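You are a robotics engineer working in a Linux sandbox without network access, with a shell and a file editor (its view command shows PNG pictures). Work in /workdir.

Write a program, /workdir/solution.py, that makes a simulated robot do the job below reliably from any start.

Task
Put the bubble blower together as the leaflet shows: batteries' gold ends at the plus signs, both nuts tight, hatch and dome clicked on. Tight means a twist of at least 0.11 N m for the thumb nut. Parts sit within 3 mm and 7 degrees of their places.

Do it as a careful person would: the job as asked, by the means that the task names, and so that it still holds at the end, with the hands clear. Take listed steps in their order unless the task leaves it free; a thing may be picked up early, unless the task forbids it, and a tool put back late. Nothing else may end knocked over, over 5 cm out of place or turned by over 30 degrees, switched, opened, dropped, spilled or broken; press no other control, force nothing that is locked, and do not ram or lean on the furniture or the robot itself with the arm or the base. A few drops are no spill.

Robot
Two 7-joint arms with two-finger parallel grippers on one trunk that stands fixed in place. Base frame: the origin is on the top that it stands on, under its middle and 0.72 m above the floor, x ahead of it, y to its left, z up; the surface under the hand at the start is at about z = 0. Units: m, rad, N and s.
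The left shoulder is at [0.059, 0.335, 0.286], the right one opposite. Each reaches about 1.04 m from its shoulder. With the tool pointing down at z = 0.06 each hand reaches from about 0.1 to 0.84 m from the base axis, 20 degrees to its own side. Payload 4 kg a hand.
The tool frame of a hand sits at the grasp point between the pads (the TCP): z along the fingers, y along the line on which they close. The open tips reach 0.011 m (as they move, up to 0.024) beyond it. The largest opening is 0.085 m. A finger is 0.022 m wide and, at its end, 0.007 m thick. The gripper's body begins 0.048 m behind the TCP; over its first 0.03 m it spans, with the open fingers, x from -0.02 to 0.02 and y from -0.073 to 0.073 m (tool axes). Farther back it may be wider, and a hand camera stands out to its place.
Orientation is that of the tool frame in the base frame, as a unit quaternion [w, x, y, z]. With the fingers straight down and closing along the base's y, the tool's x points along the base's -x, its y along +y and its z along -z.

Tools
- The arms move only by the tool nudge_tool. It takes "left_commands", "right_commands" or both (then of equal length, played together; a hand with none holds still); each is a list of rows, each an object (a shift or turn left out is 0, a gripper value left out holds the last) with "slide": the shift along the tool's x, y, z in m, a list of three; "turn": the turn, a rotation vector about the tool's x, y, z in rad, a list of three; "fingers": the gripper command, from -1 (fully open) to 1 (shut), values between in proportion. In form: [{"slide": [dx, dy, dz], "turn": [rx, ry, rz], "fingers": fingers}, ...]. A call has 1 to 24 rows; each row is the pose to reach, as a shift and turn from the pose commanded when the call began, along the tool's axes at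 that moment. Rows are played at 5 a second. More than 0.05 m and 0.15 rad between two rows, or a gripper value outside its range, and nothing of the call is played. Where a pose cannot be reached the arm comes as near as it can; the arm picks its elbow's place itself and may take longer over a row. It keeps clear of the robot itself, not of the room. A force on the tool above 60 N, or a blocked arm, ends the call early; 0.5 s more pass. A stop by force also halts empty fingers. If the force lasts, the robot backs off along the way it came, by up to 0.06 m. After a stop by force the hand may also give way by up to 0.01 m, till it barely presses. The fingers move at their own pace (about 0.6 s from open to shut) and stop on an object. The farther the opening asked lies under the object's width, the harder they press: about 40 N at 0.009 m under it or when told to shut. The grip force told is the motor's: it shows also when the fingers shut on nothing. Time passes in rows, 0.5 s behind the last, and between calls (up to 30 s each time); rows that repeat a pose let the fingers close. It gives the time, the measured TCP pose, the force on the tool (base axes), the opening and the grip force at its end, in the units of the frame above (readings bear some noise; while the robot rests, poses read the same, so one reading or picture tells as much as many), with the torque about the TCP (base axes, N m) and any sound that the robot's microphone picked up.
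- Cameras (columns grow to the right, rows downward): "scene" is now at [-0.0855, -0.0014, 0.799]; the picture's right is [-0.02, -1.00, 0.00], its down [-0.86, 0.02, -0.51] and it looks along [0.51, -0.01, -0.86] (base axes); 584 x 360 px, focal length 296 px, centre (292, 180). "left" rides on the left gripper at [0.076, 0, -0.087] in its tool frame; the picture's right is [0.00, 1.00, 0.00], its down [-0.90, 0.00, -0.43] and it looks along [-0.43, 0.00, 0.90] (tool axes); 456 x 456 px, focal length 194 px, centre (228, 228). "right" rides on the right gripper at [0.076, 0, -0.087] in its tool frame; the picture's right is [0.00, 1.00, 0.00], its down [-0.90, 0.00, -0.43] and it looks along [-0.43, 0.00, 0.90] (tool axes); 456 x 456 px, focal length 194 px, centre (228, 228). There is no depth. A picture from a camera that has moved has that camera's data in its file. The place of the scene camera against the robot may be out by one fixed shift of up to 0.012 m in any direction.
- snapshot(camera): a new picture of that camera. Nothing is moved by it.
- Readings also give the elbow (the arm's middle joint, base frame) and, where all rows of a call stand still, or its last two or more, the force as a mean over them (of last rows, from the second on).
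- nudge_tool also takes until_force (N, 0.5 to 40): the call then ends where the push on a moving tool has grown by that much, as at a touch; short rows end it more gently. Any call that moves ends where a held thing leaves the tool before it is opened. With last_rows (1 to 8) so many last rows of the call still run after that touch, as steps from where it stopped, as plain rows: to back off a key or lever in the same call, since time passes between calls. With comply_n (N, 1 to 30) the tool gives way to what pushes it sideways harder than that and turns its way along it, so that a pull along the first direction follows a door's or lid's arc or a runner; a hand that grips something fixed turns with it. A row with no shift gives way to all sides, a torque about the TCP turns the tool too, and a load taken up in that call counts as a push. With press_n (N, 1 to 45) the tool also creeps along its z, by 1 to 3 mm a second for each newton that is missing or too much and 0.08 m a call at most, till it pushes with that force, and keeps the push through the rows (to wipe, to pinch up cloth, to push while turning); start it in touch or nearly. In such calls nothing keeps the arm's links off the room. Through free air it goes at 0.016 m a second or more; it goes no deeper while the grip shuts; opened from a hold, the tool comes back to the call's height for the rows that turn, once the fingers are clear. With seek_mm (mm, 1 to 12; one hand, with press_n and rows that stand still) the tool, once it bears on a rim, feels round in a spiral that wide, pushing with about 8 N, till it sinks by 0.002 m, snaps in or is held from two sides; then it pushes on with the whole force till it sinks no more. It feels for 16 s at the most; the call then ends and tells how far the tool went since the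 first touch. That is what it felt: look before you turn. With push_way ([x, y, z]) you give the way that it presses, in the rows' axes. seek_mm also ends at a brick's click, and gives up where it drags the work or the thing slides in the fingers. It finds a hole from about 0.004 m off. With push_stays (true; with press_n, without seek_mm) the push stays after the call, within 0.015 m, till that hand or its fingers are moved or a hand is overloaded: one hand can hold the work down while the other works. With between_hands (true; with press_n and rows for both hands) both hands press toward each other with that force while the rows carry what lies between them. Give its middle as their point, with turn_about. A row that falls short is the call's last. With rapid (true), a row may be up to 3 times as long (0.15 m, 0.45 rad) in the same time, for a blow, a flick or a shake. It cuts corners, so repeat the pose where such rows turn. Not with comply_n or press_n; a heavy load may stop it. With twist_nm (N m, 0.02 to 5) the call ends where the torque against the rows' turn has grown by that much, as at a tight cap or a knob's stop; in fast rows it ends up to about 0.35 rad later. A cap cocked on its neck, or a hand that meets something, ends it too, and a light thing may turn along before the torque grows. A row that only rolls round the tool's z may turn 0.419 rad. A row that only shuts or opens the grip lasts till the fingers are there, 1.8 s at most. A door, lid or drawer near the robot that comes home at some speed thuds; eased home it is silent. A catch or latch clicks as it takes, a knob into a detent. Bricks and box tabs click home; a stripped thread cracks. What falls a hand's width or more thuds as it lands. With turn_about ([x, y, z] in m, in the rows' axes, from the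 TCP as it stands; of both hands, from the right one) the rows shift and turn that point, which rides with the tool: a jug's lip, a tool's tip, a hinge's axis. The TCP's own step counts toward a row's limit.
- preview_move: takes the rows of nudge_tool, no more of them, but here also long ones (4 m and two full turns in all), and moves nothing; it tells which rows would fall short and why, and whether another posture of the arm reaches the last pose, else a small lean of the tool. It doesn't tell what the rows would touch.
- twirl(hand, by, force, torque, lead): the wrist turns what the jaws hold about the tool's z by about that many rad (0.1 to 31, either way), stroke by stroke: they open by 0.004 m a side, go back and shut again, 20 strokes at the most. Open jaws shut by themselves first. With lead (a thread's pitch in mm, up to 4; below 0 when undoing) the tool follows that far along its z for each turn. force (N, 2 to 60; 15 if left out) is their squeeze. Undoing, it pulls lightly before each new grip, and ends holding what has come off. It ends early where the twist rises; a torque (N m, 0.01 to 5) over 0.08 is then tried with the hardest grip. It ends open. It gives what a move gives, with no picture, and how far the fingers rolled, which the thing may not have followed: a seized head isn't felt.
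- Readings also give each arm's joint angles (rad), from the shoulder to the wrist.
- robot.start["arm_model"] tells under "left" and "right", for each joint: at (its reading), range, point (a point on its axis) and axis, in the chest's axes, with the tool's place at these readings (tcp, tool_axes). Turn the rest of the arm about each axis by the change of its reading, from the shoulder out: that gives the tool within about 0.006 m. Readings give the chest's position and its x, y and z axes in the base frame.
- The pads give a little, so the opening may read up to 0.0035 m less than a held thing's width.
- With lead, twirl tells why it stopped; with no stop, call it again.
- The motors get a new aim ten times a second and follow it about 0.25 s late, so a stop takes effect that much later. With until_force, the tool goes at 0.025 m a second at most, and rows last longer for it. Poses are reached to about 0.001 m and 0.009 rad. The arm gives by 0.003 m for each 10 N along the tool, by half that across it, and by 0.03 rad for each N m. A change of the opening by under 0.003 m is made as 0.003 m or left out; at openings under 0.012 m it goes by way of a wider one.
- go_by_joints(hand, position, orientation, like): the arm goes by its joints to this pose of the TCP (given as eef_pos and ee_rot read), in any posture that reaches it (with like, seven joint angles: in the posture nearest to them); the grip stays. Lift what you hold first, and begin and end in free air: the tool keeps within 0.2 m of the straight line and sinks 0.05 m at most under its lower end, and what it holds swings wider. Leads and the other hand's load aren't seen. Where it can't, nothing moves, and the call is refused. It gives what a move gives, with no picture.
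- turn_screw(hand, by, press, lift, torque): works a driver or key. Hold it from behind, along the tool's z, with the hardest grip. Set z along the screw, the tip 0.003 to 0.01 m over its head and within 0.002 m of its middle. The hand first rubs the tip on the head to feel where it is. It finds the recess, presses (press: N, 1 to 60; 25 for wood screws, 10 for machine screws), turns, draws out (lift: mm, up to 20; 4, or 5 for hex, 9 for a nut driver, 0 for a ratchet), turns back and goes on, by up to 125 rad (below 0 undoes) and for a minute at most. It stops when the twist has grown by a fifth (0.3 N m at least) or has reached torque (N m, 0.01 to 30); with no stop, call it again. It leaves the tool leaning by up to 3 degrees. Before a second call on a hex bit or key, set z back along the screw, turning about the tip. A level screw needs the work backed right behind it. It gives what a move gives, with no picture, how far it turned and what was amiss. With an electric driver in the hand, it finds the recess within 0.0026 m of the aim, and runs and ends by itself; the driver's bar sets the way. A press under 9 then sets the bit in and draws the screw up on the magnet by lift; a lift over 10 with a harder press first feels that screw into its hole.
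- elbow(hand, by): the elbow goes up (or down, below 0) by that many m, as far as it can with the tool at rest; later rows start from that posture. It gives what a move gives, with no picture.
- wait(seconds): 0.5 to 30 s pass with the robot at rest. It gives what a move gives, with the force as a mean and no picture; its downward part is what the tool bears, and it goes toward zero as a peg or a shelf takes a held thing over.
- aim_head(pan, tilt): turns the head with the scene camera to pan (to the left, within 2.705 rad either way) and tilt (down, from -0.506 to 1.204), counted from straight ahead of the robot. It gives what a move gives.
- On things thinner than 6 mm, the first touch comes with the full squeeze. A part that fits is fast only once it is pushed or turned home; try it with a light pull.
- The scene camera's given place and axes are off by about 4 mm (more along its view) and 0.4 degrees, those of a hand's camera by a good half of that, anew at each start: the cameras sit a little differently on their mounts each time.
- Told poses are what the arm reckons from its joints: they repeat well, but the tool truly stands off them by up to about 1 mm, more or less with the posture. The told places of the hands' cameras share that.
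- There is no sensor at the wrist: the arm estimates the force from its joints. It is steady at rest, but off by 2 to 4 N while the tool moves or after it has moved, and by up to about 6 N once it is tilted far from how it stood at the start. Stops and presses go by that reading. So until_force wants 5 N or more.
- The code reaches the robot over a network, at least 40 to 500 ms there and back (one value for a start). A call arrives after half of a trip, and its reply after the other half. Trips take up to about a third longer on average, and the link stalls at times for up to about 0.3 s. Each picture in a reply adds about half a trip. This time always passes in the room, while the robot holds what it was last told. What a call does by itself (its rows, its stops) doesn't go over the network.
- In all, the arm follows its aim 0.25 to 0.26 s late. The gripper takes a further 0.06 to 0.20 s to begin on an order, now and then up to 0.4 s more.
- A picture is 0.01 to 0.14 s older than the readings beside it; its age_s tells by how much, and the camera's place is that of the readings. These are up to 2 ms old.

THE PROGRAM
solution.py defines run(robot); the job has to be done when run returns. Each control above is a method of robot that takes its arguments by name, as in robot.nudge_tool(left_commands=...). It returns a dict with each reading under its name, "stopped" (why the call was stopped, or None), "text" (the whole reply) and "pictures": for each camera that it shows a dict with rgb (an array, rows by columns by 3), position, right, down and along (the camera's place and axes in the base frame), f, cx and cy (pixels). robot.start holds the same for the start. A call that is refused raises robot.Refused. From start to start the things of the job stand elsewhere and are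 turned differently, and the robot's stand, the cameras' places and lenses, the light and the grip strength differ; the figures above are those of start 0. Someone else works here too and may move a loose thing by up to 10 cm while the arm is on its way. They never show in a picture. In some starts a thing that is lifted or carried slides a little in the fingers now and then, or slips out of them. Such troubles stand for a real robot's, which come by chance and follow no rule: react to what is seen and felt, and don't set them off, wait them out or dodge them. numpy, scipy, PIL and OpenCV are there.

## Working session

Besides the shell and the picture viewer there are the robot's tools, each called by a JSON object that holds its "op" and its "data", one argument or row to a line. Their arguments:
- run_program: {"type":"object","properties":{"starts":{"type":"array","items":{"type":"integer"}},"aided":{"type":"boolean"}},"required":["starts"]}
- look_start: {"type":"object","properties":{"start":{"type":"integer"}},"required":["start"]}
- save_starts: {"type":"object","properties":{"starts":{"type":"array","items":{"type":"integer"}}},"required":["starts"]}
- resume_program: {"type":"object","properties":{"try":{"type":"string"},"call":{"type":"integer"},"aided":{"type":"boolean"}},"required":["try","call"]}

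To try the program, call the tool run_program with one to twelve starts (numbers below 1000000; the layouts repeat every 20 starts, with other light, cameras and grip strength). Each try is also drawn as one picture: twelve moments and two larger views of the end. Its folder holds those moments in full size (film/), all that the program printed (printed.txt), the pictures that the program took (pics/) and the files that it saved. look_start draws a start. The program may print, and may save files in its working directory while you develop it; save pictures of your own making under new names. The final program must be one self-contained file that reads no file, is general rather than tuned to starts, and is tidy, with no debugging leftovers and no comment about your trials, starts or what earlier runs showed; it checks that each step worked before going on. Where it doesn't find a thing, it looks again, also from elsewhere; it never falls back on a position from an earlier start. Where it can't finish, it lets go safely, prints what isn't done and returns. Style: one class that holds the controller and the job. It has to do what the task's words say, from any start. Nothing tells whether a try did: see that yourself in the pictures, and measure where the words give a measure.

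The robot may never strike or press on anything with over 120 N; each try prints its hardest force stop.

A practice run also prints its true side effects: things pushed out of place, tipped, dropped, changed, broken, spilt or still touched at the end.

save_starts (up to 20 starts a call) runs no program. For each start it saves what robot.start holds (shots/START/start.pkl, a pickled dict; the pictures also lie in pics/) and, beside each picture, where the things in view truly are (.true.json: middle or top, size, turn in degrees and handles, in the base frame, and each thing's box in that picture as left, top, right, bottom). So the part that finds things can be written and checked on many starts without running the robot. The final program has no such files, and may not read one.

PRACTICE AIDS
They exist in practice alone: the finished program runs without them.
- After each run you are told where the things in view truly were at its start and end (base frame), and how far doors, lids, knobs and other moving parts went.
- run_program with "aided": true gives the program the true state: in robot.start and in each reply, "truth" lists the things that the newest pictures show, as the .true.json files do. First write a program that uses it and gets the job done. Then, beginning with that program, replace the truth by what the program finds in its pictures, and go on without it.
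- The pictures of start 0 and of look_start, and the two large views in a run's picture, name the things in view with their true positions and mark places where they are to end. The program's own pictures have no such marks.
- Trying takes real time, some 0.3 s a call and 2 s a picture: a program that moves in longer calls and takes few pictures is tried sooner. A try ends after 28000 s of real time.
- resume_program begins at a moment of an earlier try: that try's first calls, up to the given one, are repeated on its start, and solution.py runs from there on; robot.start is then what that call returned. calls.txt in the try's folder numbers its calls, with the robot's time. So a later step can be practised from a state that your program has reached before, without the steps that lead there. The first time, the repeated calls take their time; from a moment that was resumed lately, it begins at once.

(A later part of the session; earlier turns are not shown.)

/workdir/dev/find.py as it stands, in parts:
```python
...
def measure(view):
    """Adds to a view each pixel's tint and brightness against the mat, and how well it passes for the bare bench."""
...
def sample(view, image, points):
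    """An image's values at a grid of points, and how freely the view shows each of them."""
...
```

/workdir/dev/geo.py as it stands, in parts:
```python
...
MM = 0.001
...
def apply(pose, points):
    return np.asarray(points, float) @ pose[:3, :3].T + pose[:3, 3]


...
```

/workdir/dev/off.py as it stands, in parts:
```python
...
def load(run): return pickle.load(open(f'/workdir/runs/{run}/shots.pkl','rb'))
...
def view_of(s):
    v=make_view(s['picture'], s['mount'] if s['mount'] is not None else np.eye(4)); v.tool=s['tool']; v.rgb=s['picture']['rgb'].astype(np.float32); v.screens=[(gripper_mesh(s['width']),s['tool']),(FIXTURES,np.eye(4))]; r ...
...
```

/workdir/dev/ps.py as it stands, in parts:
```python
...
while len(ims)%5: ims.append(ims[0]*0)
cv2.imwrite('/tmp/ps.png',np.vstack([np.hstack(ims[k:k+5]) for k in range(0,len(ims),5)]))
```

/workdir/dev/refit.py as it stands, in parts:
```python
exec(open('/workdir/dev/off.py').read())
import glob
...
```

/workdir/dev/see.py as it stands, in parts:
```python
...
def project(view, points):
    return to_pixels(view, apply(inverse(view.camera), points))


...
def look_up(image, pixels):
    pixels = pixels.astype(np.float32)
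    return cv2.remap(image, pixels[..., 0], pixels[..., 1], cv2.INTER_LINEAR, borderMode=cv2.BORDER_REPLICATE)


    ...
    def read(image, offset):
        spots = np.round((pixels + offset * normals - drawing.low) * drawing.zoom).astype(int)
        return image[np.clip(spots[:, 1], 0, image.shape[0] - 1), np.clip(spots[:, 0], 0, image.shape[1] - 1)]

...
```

View /tmp/chk.png

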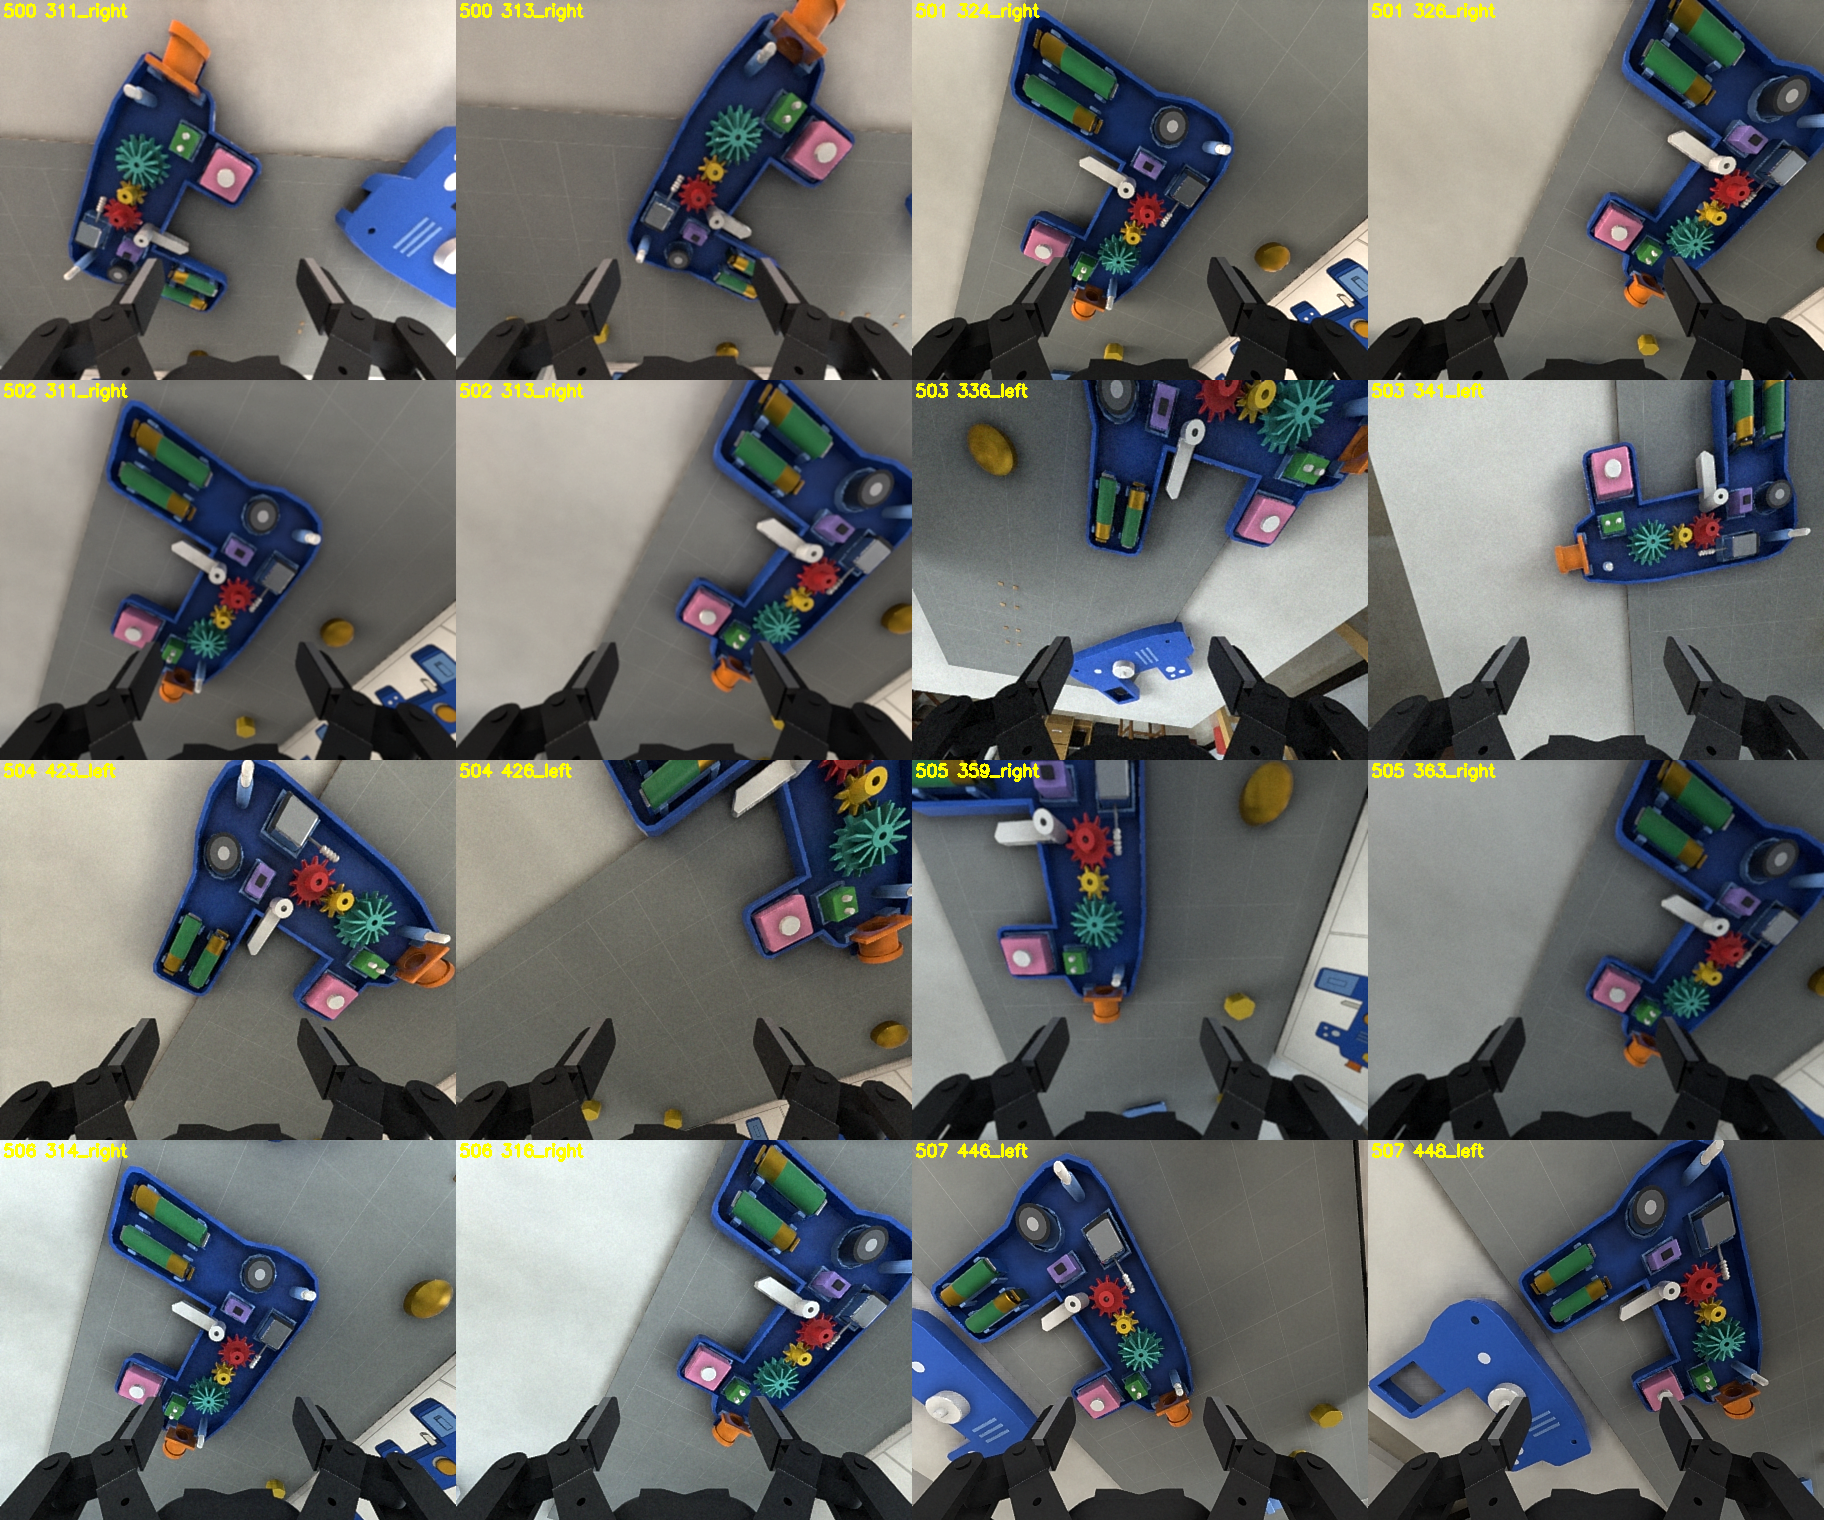

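```bash
cd /workdir; cat > /tmp/plus.py <<'EOF'
exec(open('/workdir/dev/off.py').read())
import glob
seen={}
for p in sorted(glob.glob('/workdir/runs/04[569]_*')):
    run=os.path.basename(p); lay=int(run[-3:])%20
    if lay in seen: continue
    D=load(run)
    first=[f for f in D['fits'] if f['label']=='held' and f['name']=='battery'][0]['views'][-1]
    best=None
    for f in D['fits']:
        if f['label']=='body' and f['views'] and f['views'][-1]<=first+1 and f['extra'][0]>0.6:
            v=view_of(D['shots'][f['views'][-1]])
            x,y=np.meshgrid(np.linspace(-112,-52,180),np.linspace(-12,-82,210))
            g=apply(f['pose'],np.stack([x,y,0*x+11],-1)*MM); measure(v)
            _,w=sample(v,v.clear,g); px=project(v,g)
            sc=w.min()*np.linalg.norm(px[0,0]-px[-1,-1])*np.linalg.norm(px[0,-1]-px[-1,0])
            if best is None or sc>best[0]: best=(sc,look_up(v.rgb,px))
    im=np.clip(best[1]*1.7,0,255).astype(np.uint8).copy(); cv2.putText(im,str(lay),(3,14),0,0.5,(255,255,0),2); seen[lay]=im
T=[seen[k] for k in sorted(seen)]; print(len(T))
while len(T)%7: T.append(T[0]*0)
cv2.imwrite('/tmp/ps.png',np.vstack([np.hstack(T[k:k+7]) for k in range(0,len(T),7)])[...,::-1])
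EOF
python /tmp/plus.py
```

```text
20
```

View /tmp/ps.png

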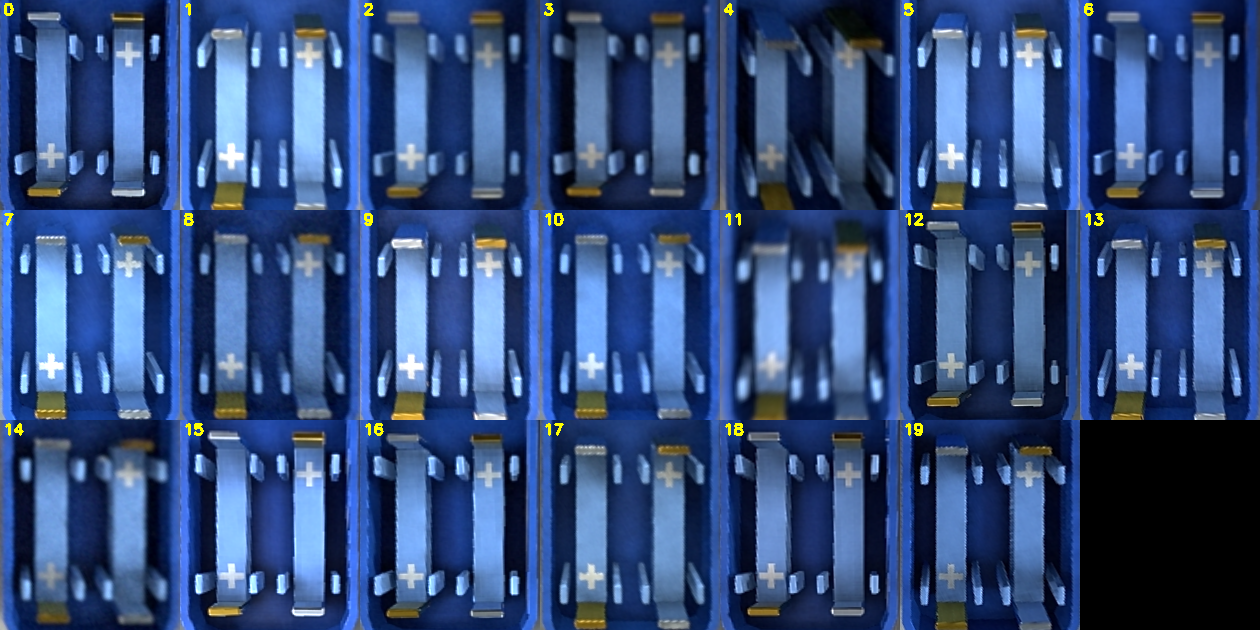

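{"op": "run_program", "data": {
  "starts": [508,509,510,511,512,513,514,515]
}}

```text
start 508: the program ran to its end; ended at 1123 s after 528 calls; force stops 0; side effects: none; picture: runs/051_start508/film.png
truly, at the start (base frame, m): bubble blower body middle [0.512, 0.046, 0.029], turned 180.0 degrees; toy motor middle [0.44, -0.071, 0.014], turned 167.0 degrees; soap pump middle [0.25, 0.173, 0.014], turned 112.0 degrees; toy speaker middle [0.171, 0.08, 0.017], turned 25.0 degrees; soap tank middle [0.171, 0.215, 0.014], turned 79.0 degrees; toy trigger middle [0.099, 0.101, 0.019], turned 130.0 degrees; large gear middle [0.268, 0.014, 0.015], turned -12.0 degrees; small gear middle [0.348, 0.185, 0.009], turned 135.0 degrees; bubble blower cover middle [0.793, 0.046, 0.026], turned 180.0 degrees; fan wheel middle [0.33, 0.038, 0.015], turned 180.0 degrees; bubble nozzle middle [0.259, -0.069, 0.02], turned -134.0 degrees; battery middle [0.84, -0.086, 0.013], turned 180.0 degrees; toy switch middle [0.085, 0.159, 0.013], turned 130.0 degrees; battery middle [0.755, -0.086, 0.013], turned 180.0 degrees; thumb nut middle [0.388, -0.177, 0.014], turned 46.0 degrees; thumb nut middle [0.258, -0.194, 0.014], turned 46.0 degrees
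truly, at the end (base frame, m): bubble blower body middle [0.514, 0.049, 0.029], turned -180.0 degrees; toy trigger middle [0.553, 0.048, 0.023], turned 178.0 degrees; bubble blower cover middle [0.525, 0.049, 0.042], turned -180.0 degrees; bubble nozzle middle [0.408, 0.004, 0.024], turned -180.0 degrees; thumb nut middle [0.614, -0.016, 0.05], turned 47.0 degrees; thumb nut middle [0.442, -0.012, 0.05], turned 84.0 degrees; battery hatch middle [0.595, 0.096, 0.047], turned 0.0 degrees; gold dome middle [0.534, 0.012, 0.064], turned 16.0 degrees; bubble blower leaflet middle [0.52, -0.305, 0.133], turned 180.0 degrees
The bubble blower is put together.

start 509: the program ran to its end; ended at 1043 s after 537 calls; force stops 0; side effects: none; picture: runs/051_start509/film.png
truly, at the start (base frame, m): bubble blower body middle [0.512, 0.046, 0.029], turned 180.0 degrees; toy motor middle [0.408, -0.1, 0.014], turned 25.0 degrees; soap pump middle [0.339, -0.003, 0.02], turned -113.0 degrees; toy speaker middle [0.222, 0.164, 0.012], turned 175.0 degrees; soap tank middle [0.296, 0.198, 0.014], turned -163.0 degrees; toy trigger middle [0.127, 0.039, 0.019], turned -170.0 degrees; large gear middle [0.273, 0.059, 0.015], turned -108.0 degrees; small gear middle [0.339, 0.058, 0.015], turned 94.0 degrees; bubble blower cover middle [0.861, 0.111, 0.026], turned 162.0 degrees; fan wheel middle [0.38, 0.198, 0.009], turned -151.0 degrees; bubble nozzle middle [0.24, -0.058, 0.02], turned -23.0 degrees; battery middle [0.84, -0.086, 0.013], turned 180.0 degrees; toy switch middle [0.105, 0.122, 0.019], turned 99.0 degrees; battery middle [0.755, -0.086, 0.013], turned 180.0 degrees; thumb nut middle [0.297, -0.127, 0.014], turned 38.0 degrees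; thumb nut middle [0.169, -0.148, 0.014], turned -10.0 degrees
truly, at the end (base frame, m): bubble blower body middle [0.514, 0.046, 0.029], turned 180.0 degrees; toy trigger middle [0.552, 0.045, 0.023], turned -178.0 degrees; bubble blower cover middle [0.525, 0.046, 0.042], turned 180.0 degrees; bubble nozzle middle [0.407, 0.001, 0.024], turned 180.0 degrees; thumb nut middle [0.614, -0.019, 0.05], turned 52.0 degrees; thumb nut middle [0.442, -0.015, 0.05], turned 23.0 degrees; battery hatch middle [0.595, 0.093, 0.047], turned 0.0 degrees; gold dome middle [0.534, 0.009, 0.064], turned -137.0 degrees; bubble blower leaflet middle [0.52, -0.305, 0.133], turned 180.0 degrees
The bubble blower is put together.

start 510: the program ran to its end; ended at 1061 s after 542 calls; force stops 0; side effects: none; picture: runs/051_start510/film.png
truly, at the start (base frame, m): bubble blower body middle [0.512, 0.046, 0.029], turned 180.0 degrees; toy motor middle [0.577, -0.074, 0.014], turned 156.0 degrees; soap pump middle [0.286, 0.068, 0.02], turned 13.0 degrees; toy speaker middle [0.356, 0.195, 0.011], turned -78.0 degrees; soap tank middle [0.255, 0.187, 0.014], turned -19.0 degrees; toy trigger middle [0.132, 0.064, 0.019], turned 134.0 degrees; large gear middle [0.34, 0.11, 0.015], turned -170.0 degrees; small gear middle [0.331, 0.049, 0.015], turned -90.0 degrees; bubble blower cover middle [0.781, 0.09, 0.026], turned -165.0 degrees; fan wheel middle [0.182, 0.199, 0.009], turned 96.0 degrees; bubble nozzle middle [0.266, -0.162, 0.02], turned 90.0 degrees; battery middle [0.84, -0.086, 0.013], turned 180.0 degrees; toy switch middle [0.119, 0.228, 0.013], turned 120.0 degrees; battery middle [0.755, -0.086, 0.013], turned 180.0 degrees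; thumb nut middle [0.424, -0.099, 0.014], turned -94.0 degrees; thumb nut middle [0.26, -0.095, 0.014], turned 180.0 degrees
truly, at the end (base frame, m): bubble blower body middle [0.512, 0.049, 0.029], turned -179.0 degrees; toy speaker middle [0.607, 0.023, 0.021], turned -109.0 degrees; toy trigger middle [0.551, 0.049, 0.023], turned 178.0 degrees; bubble blower cover middle [0.522, 0.05, 0.042], turned -179.0 degrees; bubble nozzle middle [0.407, 0.003, 0.024], turned -178.0 degrees; toy switch middle [0.575, 0.023, 0.023], turned -179.0 degrees; battery middle [0.605, 0.097, 0.025], turned 92.0 degrees; thumb nut middle [0.613, -0.014, 0.05], turned -97.0 degrees; thumb nut middle [0.441, -0.013, 0.05], turned 144.0 degrees; battery hatch middle [0.592, 0.097, 0.047], turned -179.0 degrees; gold dome middle [0.532, 0.013, 0.064], turned -109.0 degrees; bubble blower leaflet middle [0.52, -0.305, 0.133], turned 180.0 degrees
The bubble blower is put together.

start 511: the program ran to its end; ended at 1139 s after 563 calls; force stops 0; side effects: none; picture: runs/051_start511/film.png
truly, at the start (base frame, m): bubble blower body middle [0.552, 0.13, 0.029], turned 104.0 degrees; toy motor middle [0.415, -0.131, 0.014], turned 116.0 degrees; soap pump middle [0.221, 0.095, 0.02], turned 78.0 degrees; toy speaker middle [0.201, 0.196, 0.011], turned -146.0 degrees; soap tank middle [0.261, 0.195, 0.014], turned 15.0 degrees; toy trigger middle [0.165, 0.033, 0.019], turned -23.0 degrees; large gear middle [0.338, 0.189, 0.009], turned -17.0 degrees; small gear middle [0.347, 0.103, 0.015], turned 85.0 degrees; bubble blower cover middle [0.828, 0.092, 0.026], turned 68.0 degrees; fan wheel middle [0.399, 0.157, 0.012], turned -88.0 degrees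; bubble nozzle middle [0.268, -0.18, 0.02], turned -37.0 degrees; battery middle [0.84, -0.086, 0.013], turned 180.0 degrees; toy switch middle [0.108, 0.053, 0.019], turned 22.0 degrees; battery middle [0.755, -0.086, 0.013], turned 180.0 degrees; thumb nut middle [0.329, -0.144, 0.014], turned 61.0 degrees; thumb nut middle [0.193, -0.116, 0.014], turned 63.0 degrees
truly, at the end (base frame, m): bubble blower body middle [0.556, 0.127, 0.029], turned 102.0 degrees; toy trigger middle [0.563, 0.089, 0.023], turned 99.0 degrees; bubble blower cover middle [0.559, 0.117, 0.042], turned 102.0 degrees; bubble nozzle middle [0.489, 0.221, 0.024], turned 103.0 degrees; thumb nut middle [0.514, 0.015, 0.05], turned 97.0 degrees; thumb nut middle [0.481, 0.184, 0.05], turned 126.0 degrees; battery hatch middle [0.62, 0.058, 0.047], turned 102.0 degrees; gold dome middle [0.524, 0.1, 0.064], turned -48.0 degrees; bubble blower leaflet middle [0.52, -0.305, 0.133], turned 180.0 degrees
The bubble blower is put together.

start 512: the program ran to its end; ended at 920 s after 488 calls; force stops 0; side effects: none; picture: runs/051_start512/film.png
truly, at the start (base frame, m): bubble blower body middle [0.512, 0.046, 0.029], turned -180.0 degrees; toy motor middle [0.544, -0.144, 0.014], turned -109.0 degrees; soap pump middle [0.351, 0.094, 0.02], turned -106.0 degrees; toy speaker middle [0.206, 0.122, 0.017], turned 26.0 degrees; soap tank middle [0.306, 0.198, 0.014], turned 39.0 degrees; toy trigger middle [0.131, 0.185, 0.013], turned -78.0 degrees; large gear middle [0.26, 0.1, 0.015], turned -106.0 degrees; small gear middle [0.391, 0.19, 0.009], turned -36.0 degrees; bubble blower cover middle [0.792, 0.072, 0.026], turned -9.0 degrees; fan wheel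 middle [0.204, 0.202, 0.009], turned 158.0 degrees; bubble nozzle middle [0.215, -0.041, 0.02], turned -174.0 degrees; battery middle [0.84, -0.086, 0.013], turned -180.0 degrees; toy switch middle [0.153, 0.068, 0.019], turned 147.0 degrees; battery middle [0.755, -0.086, 0.013], turned -180.0 degrees; thumb nut middle [0.304, -0.156, 0.014], turned 131.0 degrees; thumb nut middle [0.19, -0.097, 0.014], turned -95.0 degrees
truly, at the end (base frame, m): bubble blower body middle [0.516, 0.054, 0.029], turned 178.0 degrees; toy trigger middle [0.553, 0.051, 0.023], turned -180.0 degrees; bubble blower cover middle [0.526, 0.053, 0.042], turned 178.0 degrees; bubble nozzle middle [0.407, 0.012, 0.024], turned 178.0 degrees; thumb nut middle [0.614, -0.014, 0.05], turned 142.0 degrees; thumb nut middle [0.442, -0.005, 0.05], turned -67.0 degrees; battery hatch middle [0.597, 0.098, 0.047], turned -2.0 degrees; gold dome middle [0.534, 0.016, 0.064], turned 162.0 degrees; bubble blower leaflet middle [0.52, -0.305, 0.133], turned 180.0 degrees
The bubble blower is put together.

start 513: the program ran to its end; ended at 1054 s after 511 calls; force stops 0; side effects: none; picture: runs/051_start513/film.png
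truly, at the start (base frame, m): bubble blower body middle [0.512, 0.046, 0.029], turned -180.0 degrees; toy motor middle [0.353, -0.152, 0.014], turned 36.0 degrees; soap pump middle [0.23, 0.091, 0.02], turned 78.0 degrees; toy speaker middle [0.182, 0.199, 0.011], turned -64.0 degrees; soap tank middle [0.178, 0.115, 0.02], turned 1.0 degrees; toy trigger middle [0.127, 0.039, 0.019], turned -170.0 degrees; large gear middle [0.361, 0.201, 0.009], turned -18.0 degrees; small gear middle [0.291, 0.117, 0.015], turned -115.0 degrees; bubble blower cover middle [0.837, 0.05, 0.026], turned 2.0 degrees; fan wheel middle [0.293, 0.055, 0.015], turned 51.0 degrees; bubble nozzle middle [0.189, -0.017, 0.02], turned 146.0 degrees; battery middle [0.84, -0.086, 0.013], turned -180.0 degrees; toy switch middle [0.082, 0.095, 0.019], turned -15.0 degrees; battery middle [0.755, -0.086, 0.013], turned -180.0 degrees; thumb nut middle [0.417, -0.161, 0.014], turned -151.0 degrees; thumb nut middle [0.289, -0.157, 0.014], turned 37.0 degrees
truly, at the end (base frame, m): bubble blower body middle [0.517, 0.051, 0.029], turned 178.0 degrees; toy trigger middle [0.555, 0.048, 0.023], turned 178.0 degrees; bubble blower cover middle [0.527, 0.05, 0.042], turned 178.0 degrees; bubble nozzle middle [0.409, 0.009, 0.024], turned 178.0 degrees; thumb nut middle [0.614, -0.018, 0.05], turned -131.0 degrees; thumb nut middle [0.443, -0.008, 0.05], turned 50.0 degrees; battery hatch middle [0.599, 0.095, 0.047], turned -2.0 degrees; gold dome middle [0.535, 0.013, 0.064], turned -33.0 degrees; bubble blower leaflet middle [0.52, -0.305, 0.133], turned 180.0 degrees
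The bubble blower is put together.

start 514: the program ran to its end; ended at 1107 s after 534 calls; force stops 0; side effects: none; picture: runs/051_start514/film.png
truly, at the start (base frame, m): bubble blower body middle [0.544, 0.095, 0.029], turned -75.0 degrees; toy motor middle [0.526, -0.148, 0.014], turned -83.0 degrees; soap pump middle [0.372, 0.176, 0.014], turned 48.0 degrees; toy speaker middle [0.216, 0.021, 0.017], turned -59.0 degrees; soap tank middle [0.21, 0.204, 0.014], turned 101.0 degrees; toy trigger middle [0.113, 0.092, 0.019], turned -52.0 degrees; large gear middle [0.186, 0.083, 0.015], turned -154.0 degrees; small gear middle [0.272, 0.072, 0.015], turned -163.0 degrees; bubble blower cover middle [0.848, 0.137, 0.026], turned 152.0 degrees; fan wheel middle [0.33, 0.004, 0.015], turned 177.0 degrees; bubble nozzle middle [0.272, -0.173, 0.02], turned 180.0 degrees; battery middle [0.84, -0.086, 0.013], turned 180.0 degrees; toy switch middle [0.117, 0.14, 0.019], turned -11.0 degrees; battery middle [0.755, -0.086, 0.013], turned 180.0 degrees; thumb nut middle [0.297, -0.084, 0.014], turned 39.0 degrees; thumb nut middle [0.216, -0.099, 0.014], turned -35.0 degrees
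truly, at the end (base frame, m): bubble blower body middle [0.542, 0.097, 0.029], turned -75.0 degrees; toy trigger middle [0.534, 0.134, 0.023], turned -78.0 degrees; bubble blower cover middle [0.54, 0.107, 0.042], turned -75.0 degrees; bubble nozzle middle [0.612, 0.005, 0.024], turned -76.0 degrees; thumb nut middle [0.58, 0.21, 0.05], turned 61.0 degrees; thumb nut middle [0.619, 0.042, 0.05], turned 9.0 degrees; battery hatch middle [0.476, 0.163, 0.047], turned -75.0 degrees; gold dome middle [0.573, 0.125, 0.064], turned 31.0 degrees; bubble blower leaflet middle [0.52, -0.305, 0.133], turned 180.0 degrees
The bubble blower is put together.

start 515: the program ran to its end; ended at 1032 s after 501 calls; force stops 0; side effects: none; picture: runs/051_start515/film.png
truly, at the start (base frame, m): bubble blower body middle [0.57, 0.062, 0.029], turned 110.0 degrees; toy motor middle [0.458, -0.16, 0.014], turned -99.0 degrees; soap pump middle [0.171, 0.009, 0.02], turned -56.0 degrees; toy speaker middle [0.234, 0.2, 0.011], turned 112.0 degrees; soap tank middle [0.25, 0.042, 0.02], turned -165.0 degrees; toy trigger middle [0.15, 0.127, 0.019], turned 176.0 degrees; large gear middle [0.3, 0.144, 0.015], turned 94.0 degrees; small gear middle [0.294, 0.192, 0.009], turned 75.0 degrees; bubble blower cover middle [0.844, 0.097, 0.026], turned -179.0 degrees; fan wheel middle [0.33, 0.038, 0.015], turned 180.0 degrees; bubble nozzle middle [0.246, -0.032, 0.02], turned -170.0 degrees; battery middle [0.84, -0.086, 0.013], turned 180.0 degrees; toy switch middle [0.114, 0.181, 0.013], turned 131.0 degrees; battery middle [0.755, -0.086, 0.013], turned 180.0 degrees; thumb nut middle [0.35, -0.12, 0.014], turned 63.0 degrees; thumb nut middle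 [0.261, -0.134, 0.014], turned 18.0 degrees
truly, at the end (base frame, m): bubble blower body middle [0.572, 0.063, 0.029], turned 109.0 degrees; toy trigger middle [0.584, 0.026, 0.023], turned 107.0 degrees; bubble blower cover middle [0.575, 0.053, 0.042], turned 109.0 degrees; bubble nozzle middle [0.495, 0.148, 0.024], turned 110.0 degrees; thumb nut middle [0.543, -0.053, 0.05], turned 71.0 degrees; thumb nut middle [0.491, 0.111, 0.05], turned 39.0 degrees; battery hatch middle [0.643, 0.002, 0.047], turned -70.0 degrees; gold dome middle [0.544, 0.032, 0.064], turned -143.0 degrees; bubble blower leaflet middle [0.52, -0.305, 0.133], turned 180.0 degrees
The bubble blower is put together.
```

```bash
cd /workdir && md5sum solution.py dev/final_v2.py && ls -d runs/* 2>/dev/null | tail -20; ls; cat dev/chk.py | head -60
```

```text
710b3cdafbc2d8ce2e4c84127d7b42dd  solution.py
710b3cdafbc2d8ce2e4c84127d7b42dd  dev/final_v2.py
runs/049_start453
runs/049_start454
runs/049_start457
runs/049_start458
runs/050_start500
runs/050_start501
runs/050_start502
runs/050_start503
runs/050_start504
runs/050_start505
runs/050_start506
runs/050_start507
runs/051_start508
runs/051_start509
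runs/051_start510
runs/051_start511
runs/051_start512
runs/051_start513
runs/051_start514
runs/051_start515
dev
pics
runs
shots
solution.py
start0
"""chk.py RUN... : for each run, the best picture of the filled body before the cover goes on, and the last one of the toy"""
import sys,glob,json,cv2,os,numpy as np
tiles=[]
for run in sys.argv[1:]:
    fs=sorted(f for f in glob.glob(f'/workdir/runs/{run}/pics/*.png') if not os.path.basename(f).startswith('000'))
    best=[]
    for k,f in enumerate(fs):
        h=cv2.cvtColor(cv2.imread(f),cv2.COLOR_BGR2HSV); H,S,V=[h[...,i].astype(int) for i in range(3)]
        red=(((H<5)|(H>172))&(S>130)&(V>45)).sum(); teal=((H>80)&(H<97)&(S>100)&(V>40)).sum(); green=((H>60)&(H<80)&(S>90)&(V>35)).sum()
        orange=((H>7)&(H<16)&(S>150)&(V>60)).sum(); pink=((H>150)&(H<172)&(S>55)&(V>80)).sum(); blue=((H>105)&(H<120)&(S>130)).sum()
        best.append(min(red/300,teal/500,green/600,orange/400,pink/700,blue/8000))
    best=np.array(best); ok=np.flatnonzero(best>0.8); last=ok[-1] if len(ok) else best.argmax()
    cand=[k for k in ok if k>last-4] or [last]
    for k in cand[-2:] if len(cand)>1 else cand*2:
        im=np.clip(cv2.imread(fs[k])[:380]*1.45,0,255).astype(np.uint8)
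        cv2.putText(im,run[-3:]+' '+os.path.basename(fs[k])[:-4],(3,16),0,0.55,(0,255,255),2); tiles.append(im)
while len(tiles)%4: tiles.append(tiles[0]*0)
cv2.imwrite('/tmp/chk.png',np.vstack([np.hstack(tiles[k:k+4]) for k in range(0,len(tiles),4)]))
```

```bash
cd /workdir && python dev/chk.py 051_start508 051_start509 051_start510 051_start511 && cp /tmp/chk.png /tmp/chk_a.png && python dev/chk.py 051_start512 051_start513 051_start514 051_start515 && cp /tmp/chk.png /tmp/chk_b.png; for r in runs/050* runs/051*; do echo "$r calls=$(wc -l < $r/calls.txt) pics=$(ls $r/pics/*.png | wc -l) :: $(cat $r/printed.txt | tr '\n' '|' | cut -c1-200)"; done; ls runs/050_start504; head -30 runs/050_start504/calls.txt
```

```text
runs/050_start500 calls=495 pics=179 :: The bubble blower is put together.|
runs/050_start501 calls=497 pics=180 :: The bubble blower is put together.|
runs/050_start502 calls=483 pics=175 :: The bubble blower is put together.|
runs/050_start503 calls=504 pics=185 :: The bubble blower is put together.|
runs/050_start504 calls=614 pics=218 :: The bubble blower is put together.|
runs/050_start505 calls=528 pics=189 :: The bubble blower is put together.|
runs/050_start506 calls=483 pics=176 :: The bubble blower is put together.|
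runs/050_start507 calls=629 pics=225 :: The bubble blower is put together.|
runs/051_start508 calls=528 pics=191 :: The bubble blower is put together.|
runs/051_start509 calls=537 pics=194 :: The bubble blower is put together.|
runs/051_start510 calls=542 pics=190 :: The bubble blower is put together.|
runs/051_start511 calls=563 pics=203 :: The bubble blower is put together.|
runs/051_start512 calls=488 pics=179 :: The bubble blower is put together.|
runs/051_start513 calls=511 pics=183 :: The bubble blower is put together.|
runs/051_start514 calls=534 pics=192 :: The bubble blower is put together.|
runs/051_start515 calls=501 pics=185 :: The bubble blower is put together.|
calls.txt
film
film.png
pics
printed.txt
solution.py
1 3.0 s elbow
2 5.5 s nudge_tool
3 6.4 s elbow
4 7.7 s elbow
5 9.3 s nudge_tool
6 9.4 s snapshot
7 10.6 s nudge_tool
8 10.6 s snapshot
9 12.0 s nudge_tool
10 12.1 s snapshot
11 13.6 s nudge_tool
12 13.6 s snapshot
13 14.8 s nudge_tool
14 14.8 s snapshot
15 16.2 s nudge_tool
16 16.2 s snapshot
17 17.6 s nudge_tool
18 17.6 s snapshot
19 18.9 s nudge_tool
20 18.9 s snapshot
21 20.7 s nudge_tool
22 20.7 s snapshot
23 22.1 s nudge_tool
24 22.1 s snapshot
25 30.2 s nudge_tool
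26 30.2 s snapshot
27 32.4 s nudge_tool
28 32.5 s snapshot
29 37.7 s nudge_tool
30 37.7 s snapshot
```

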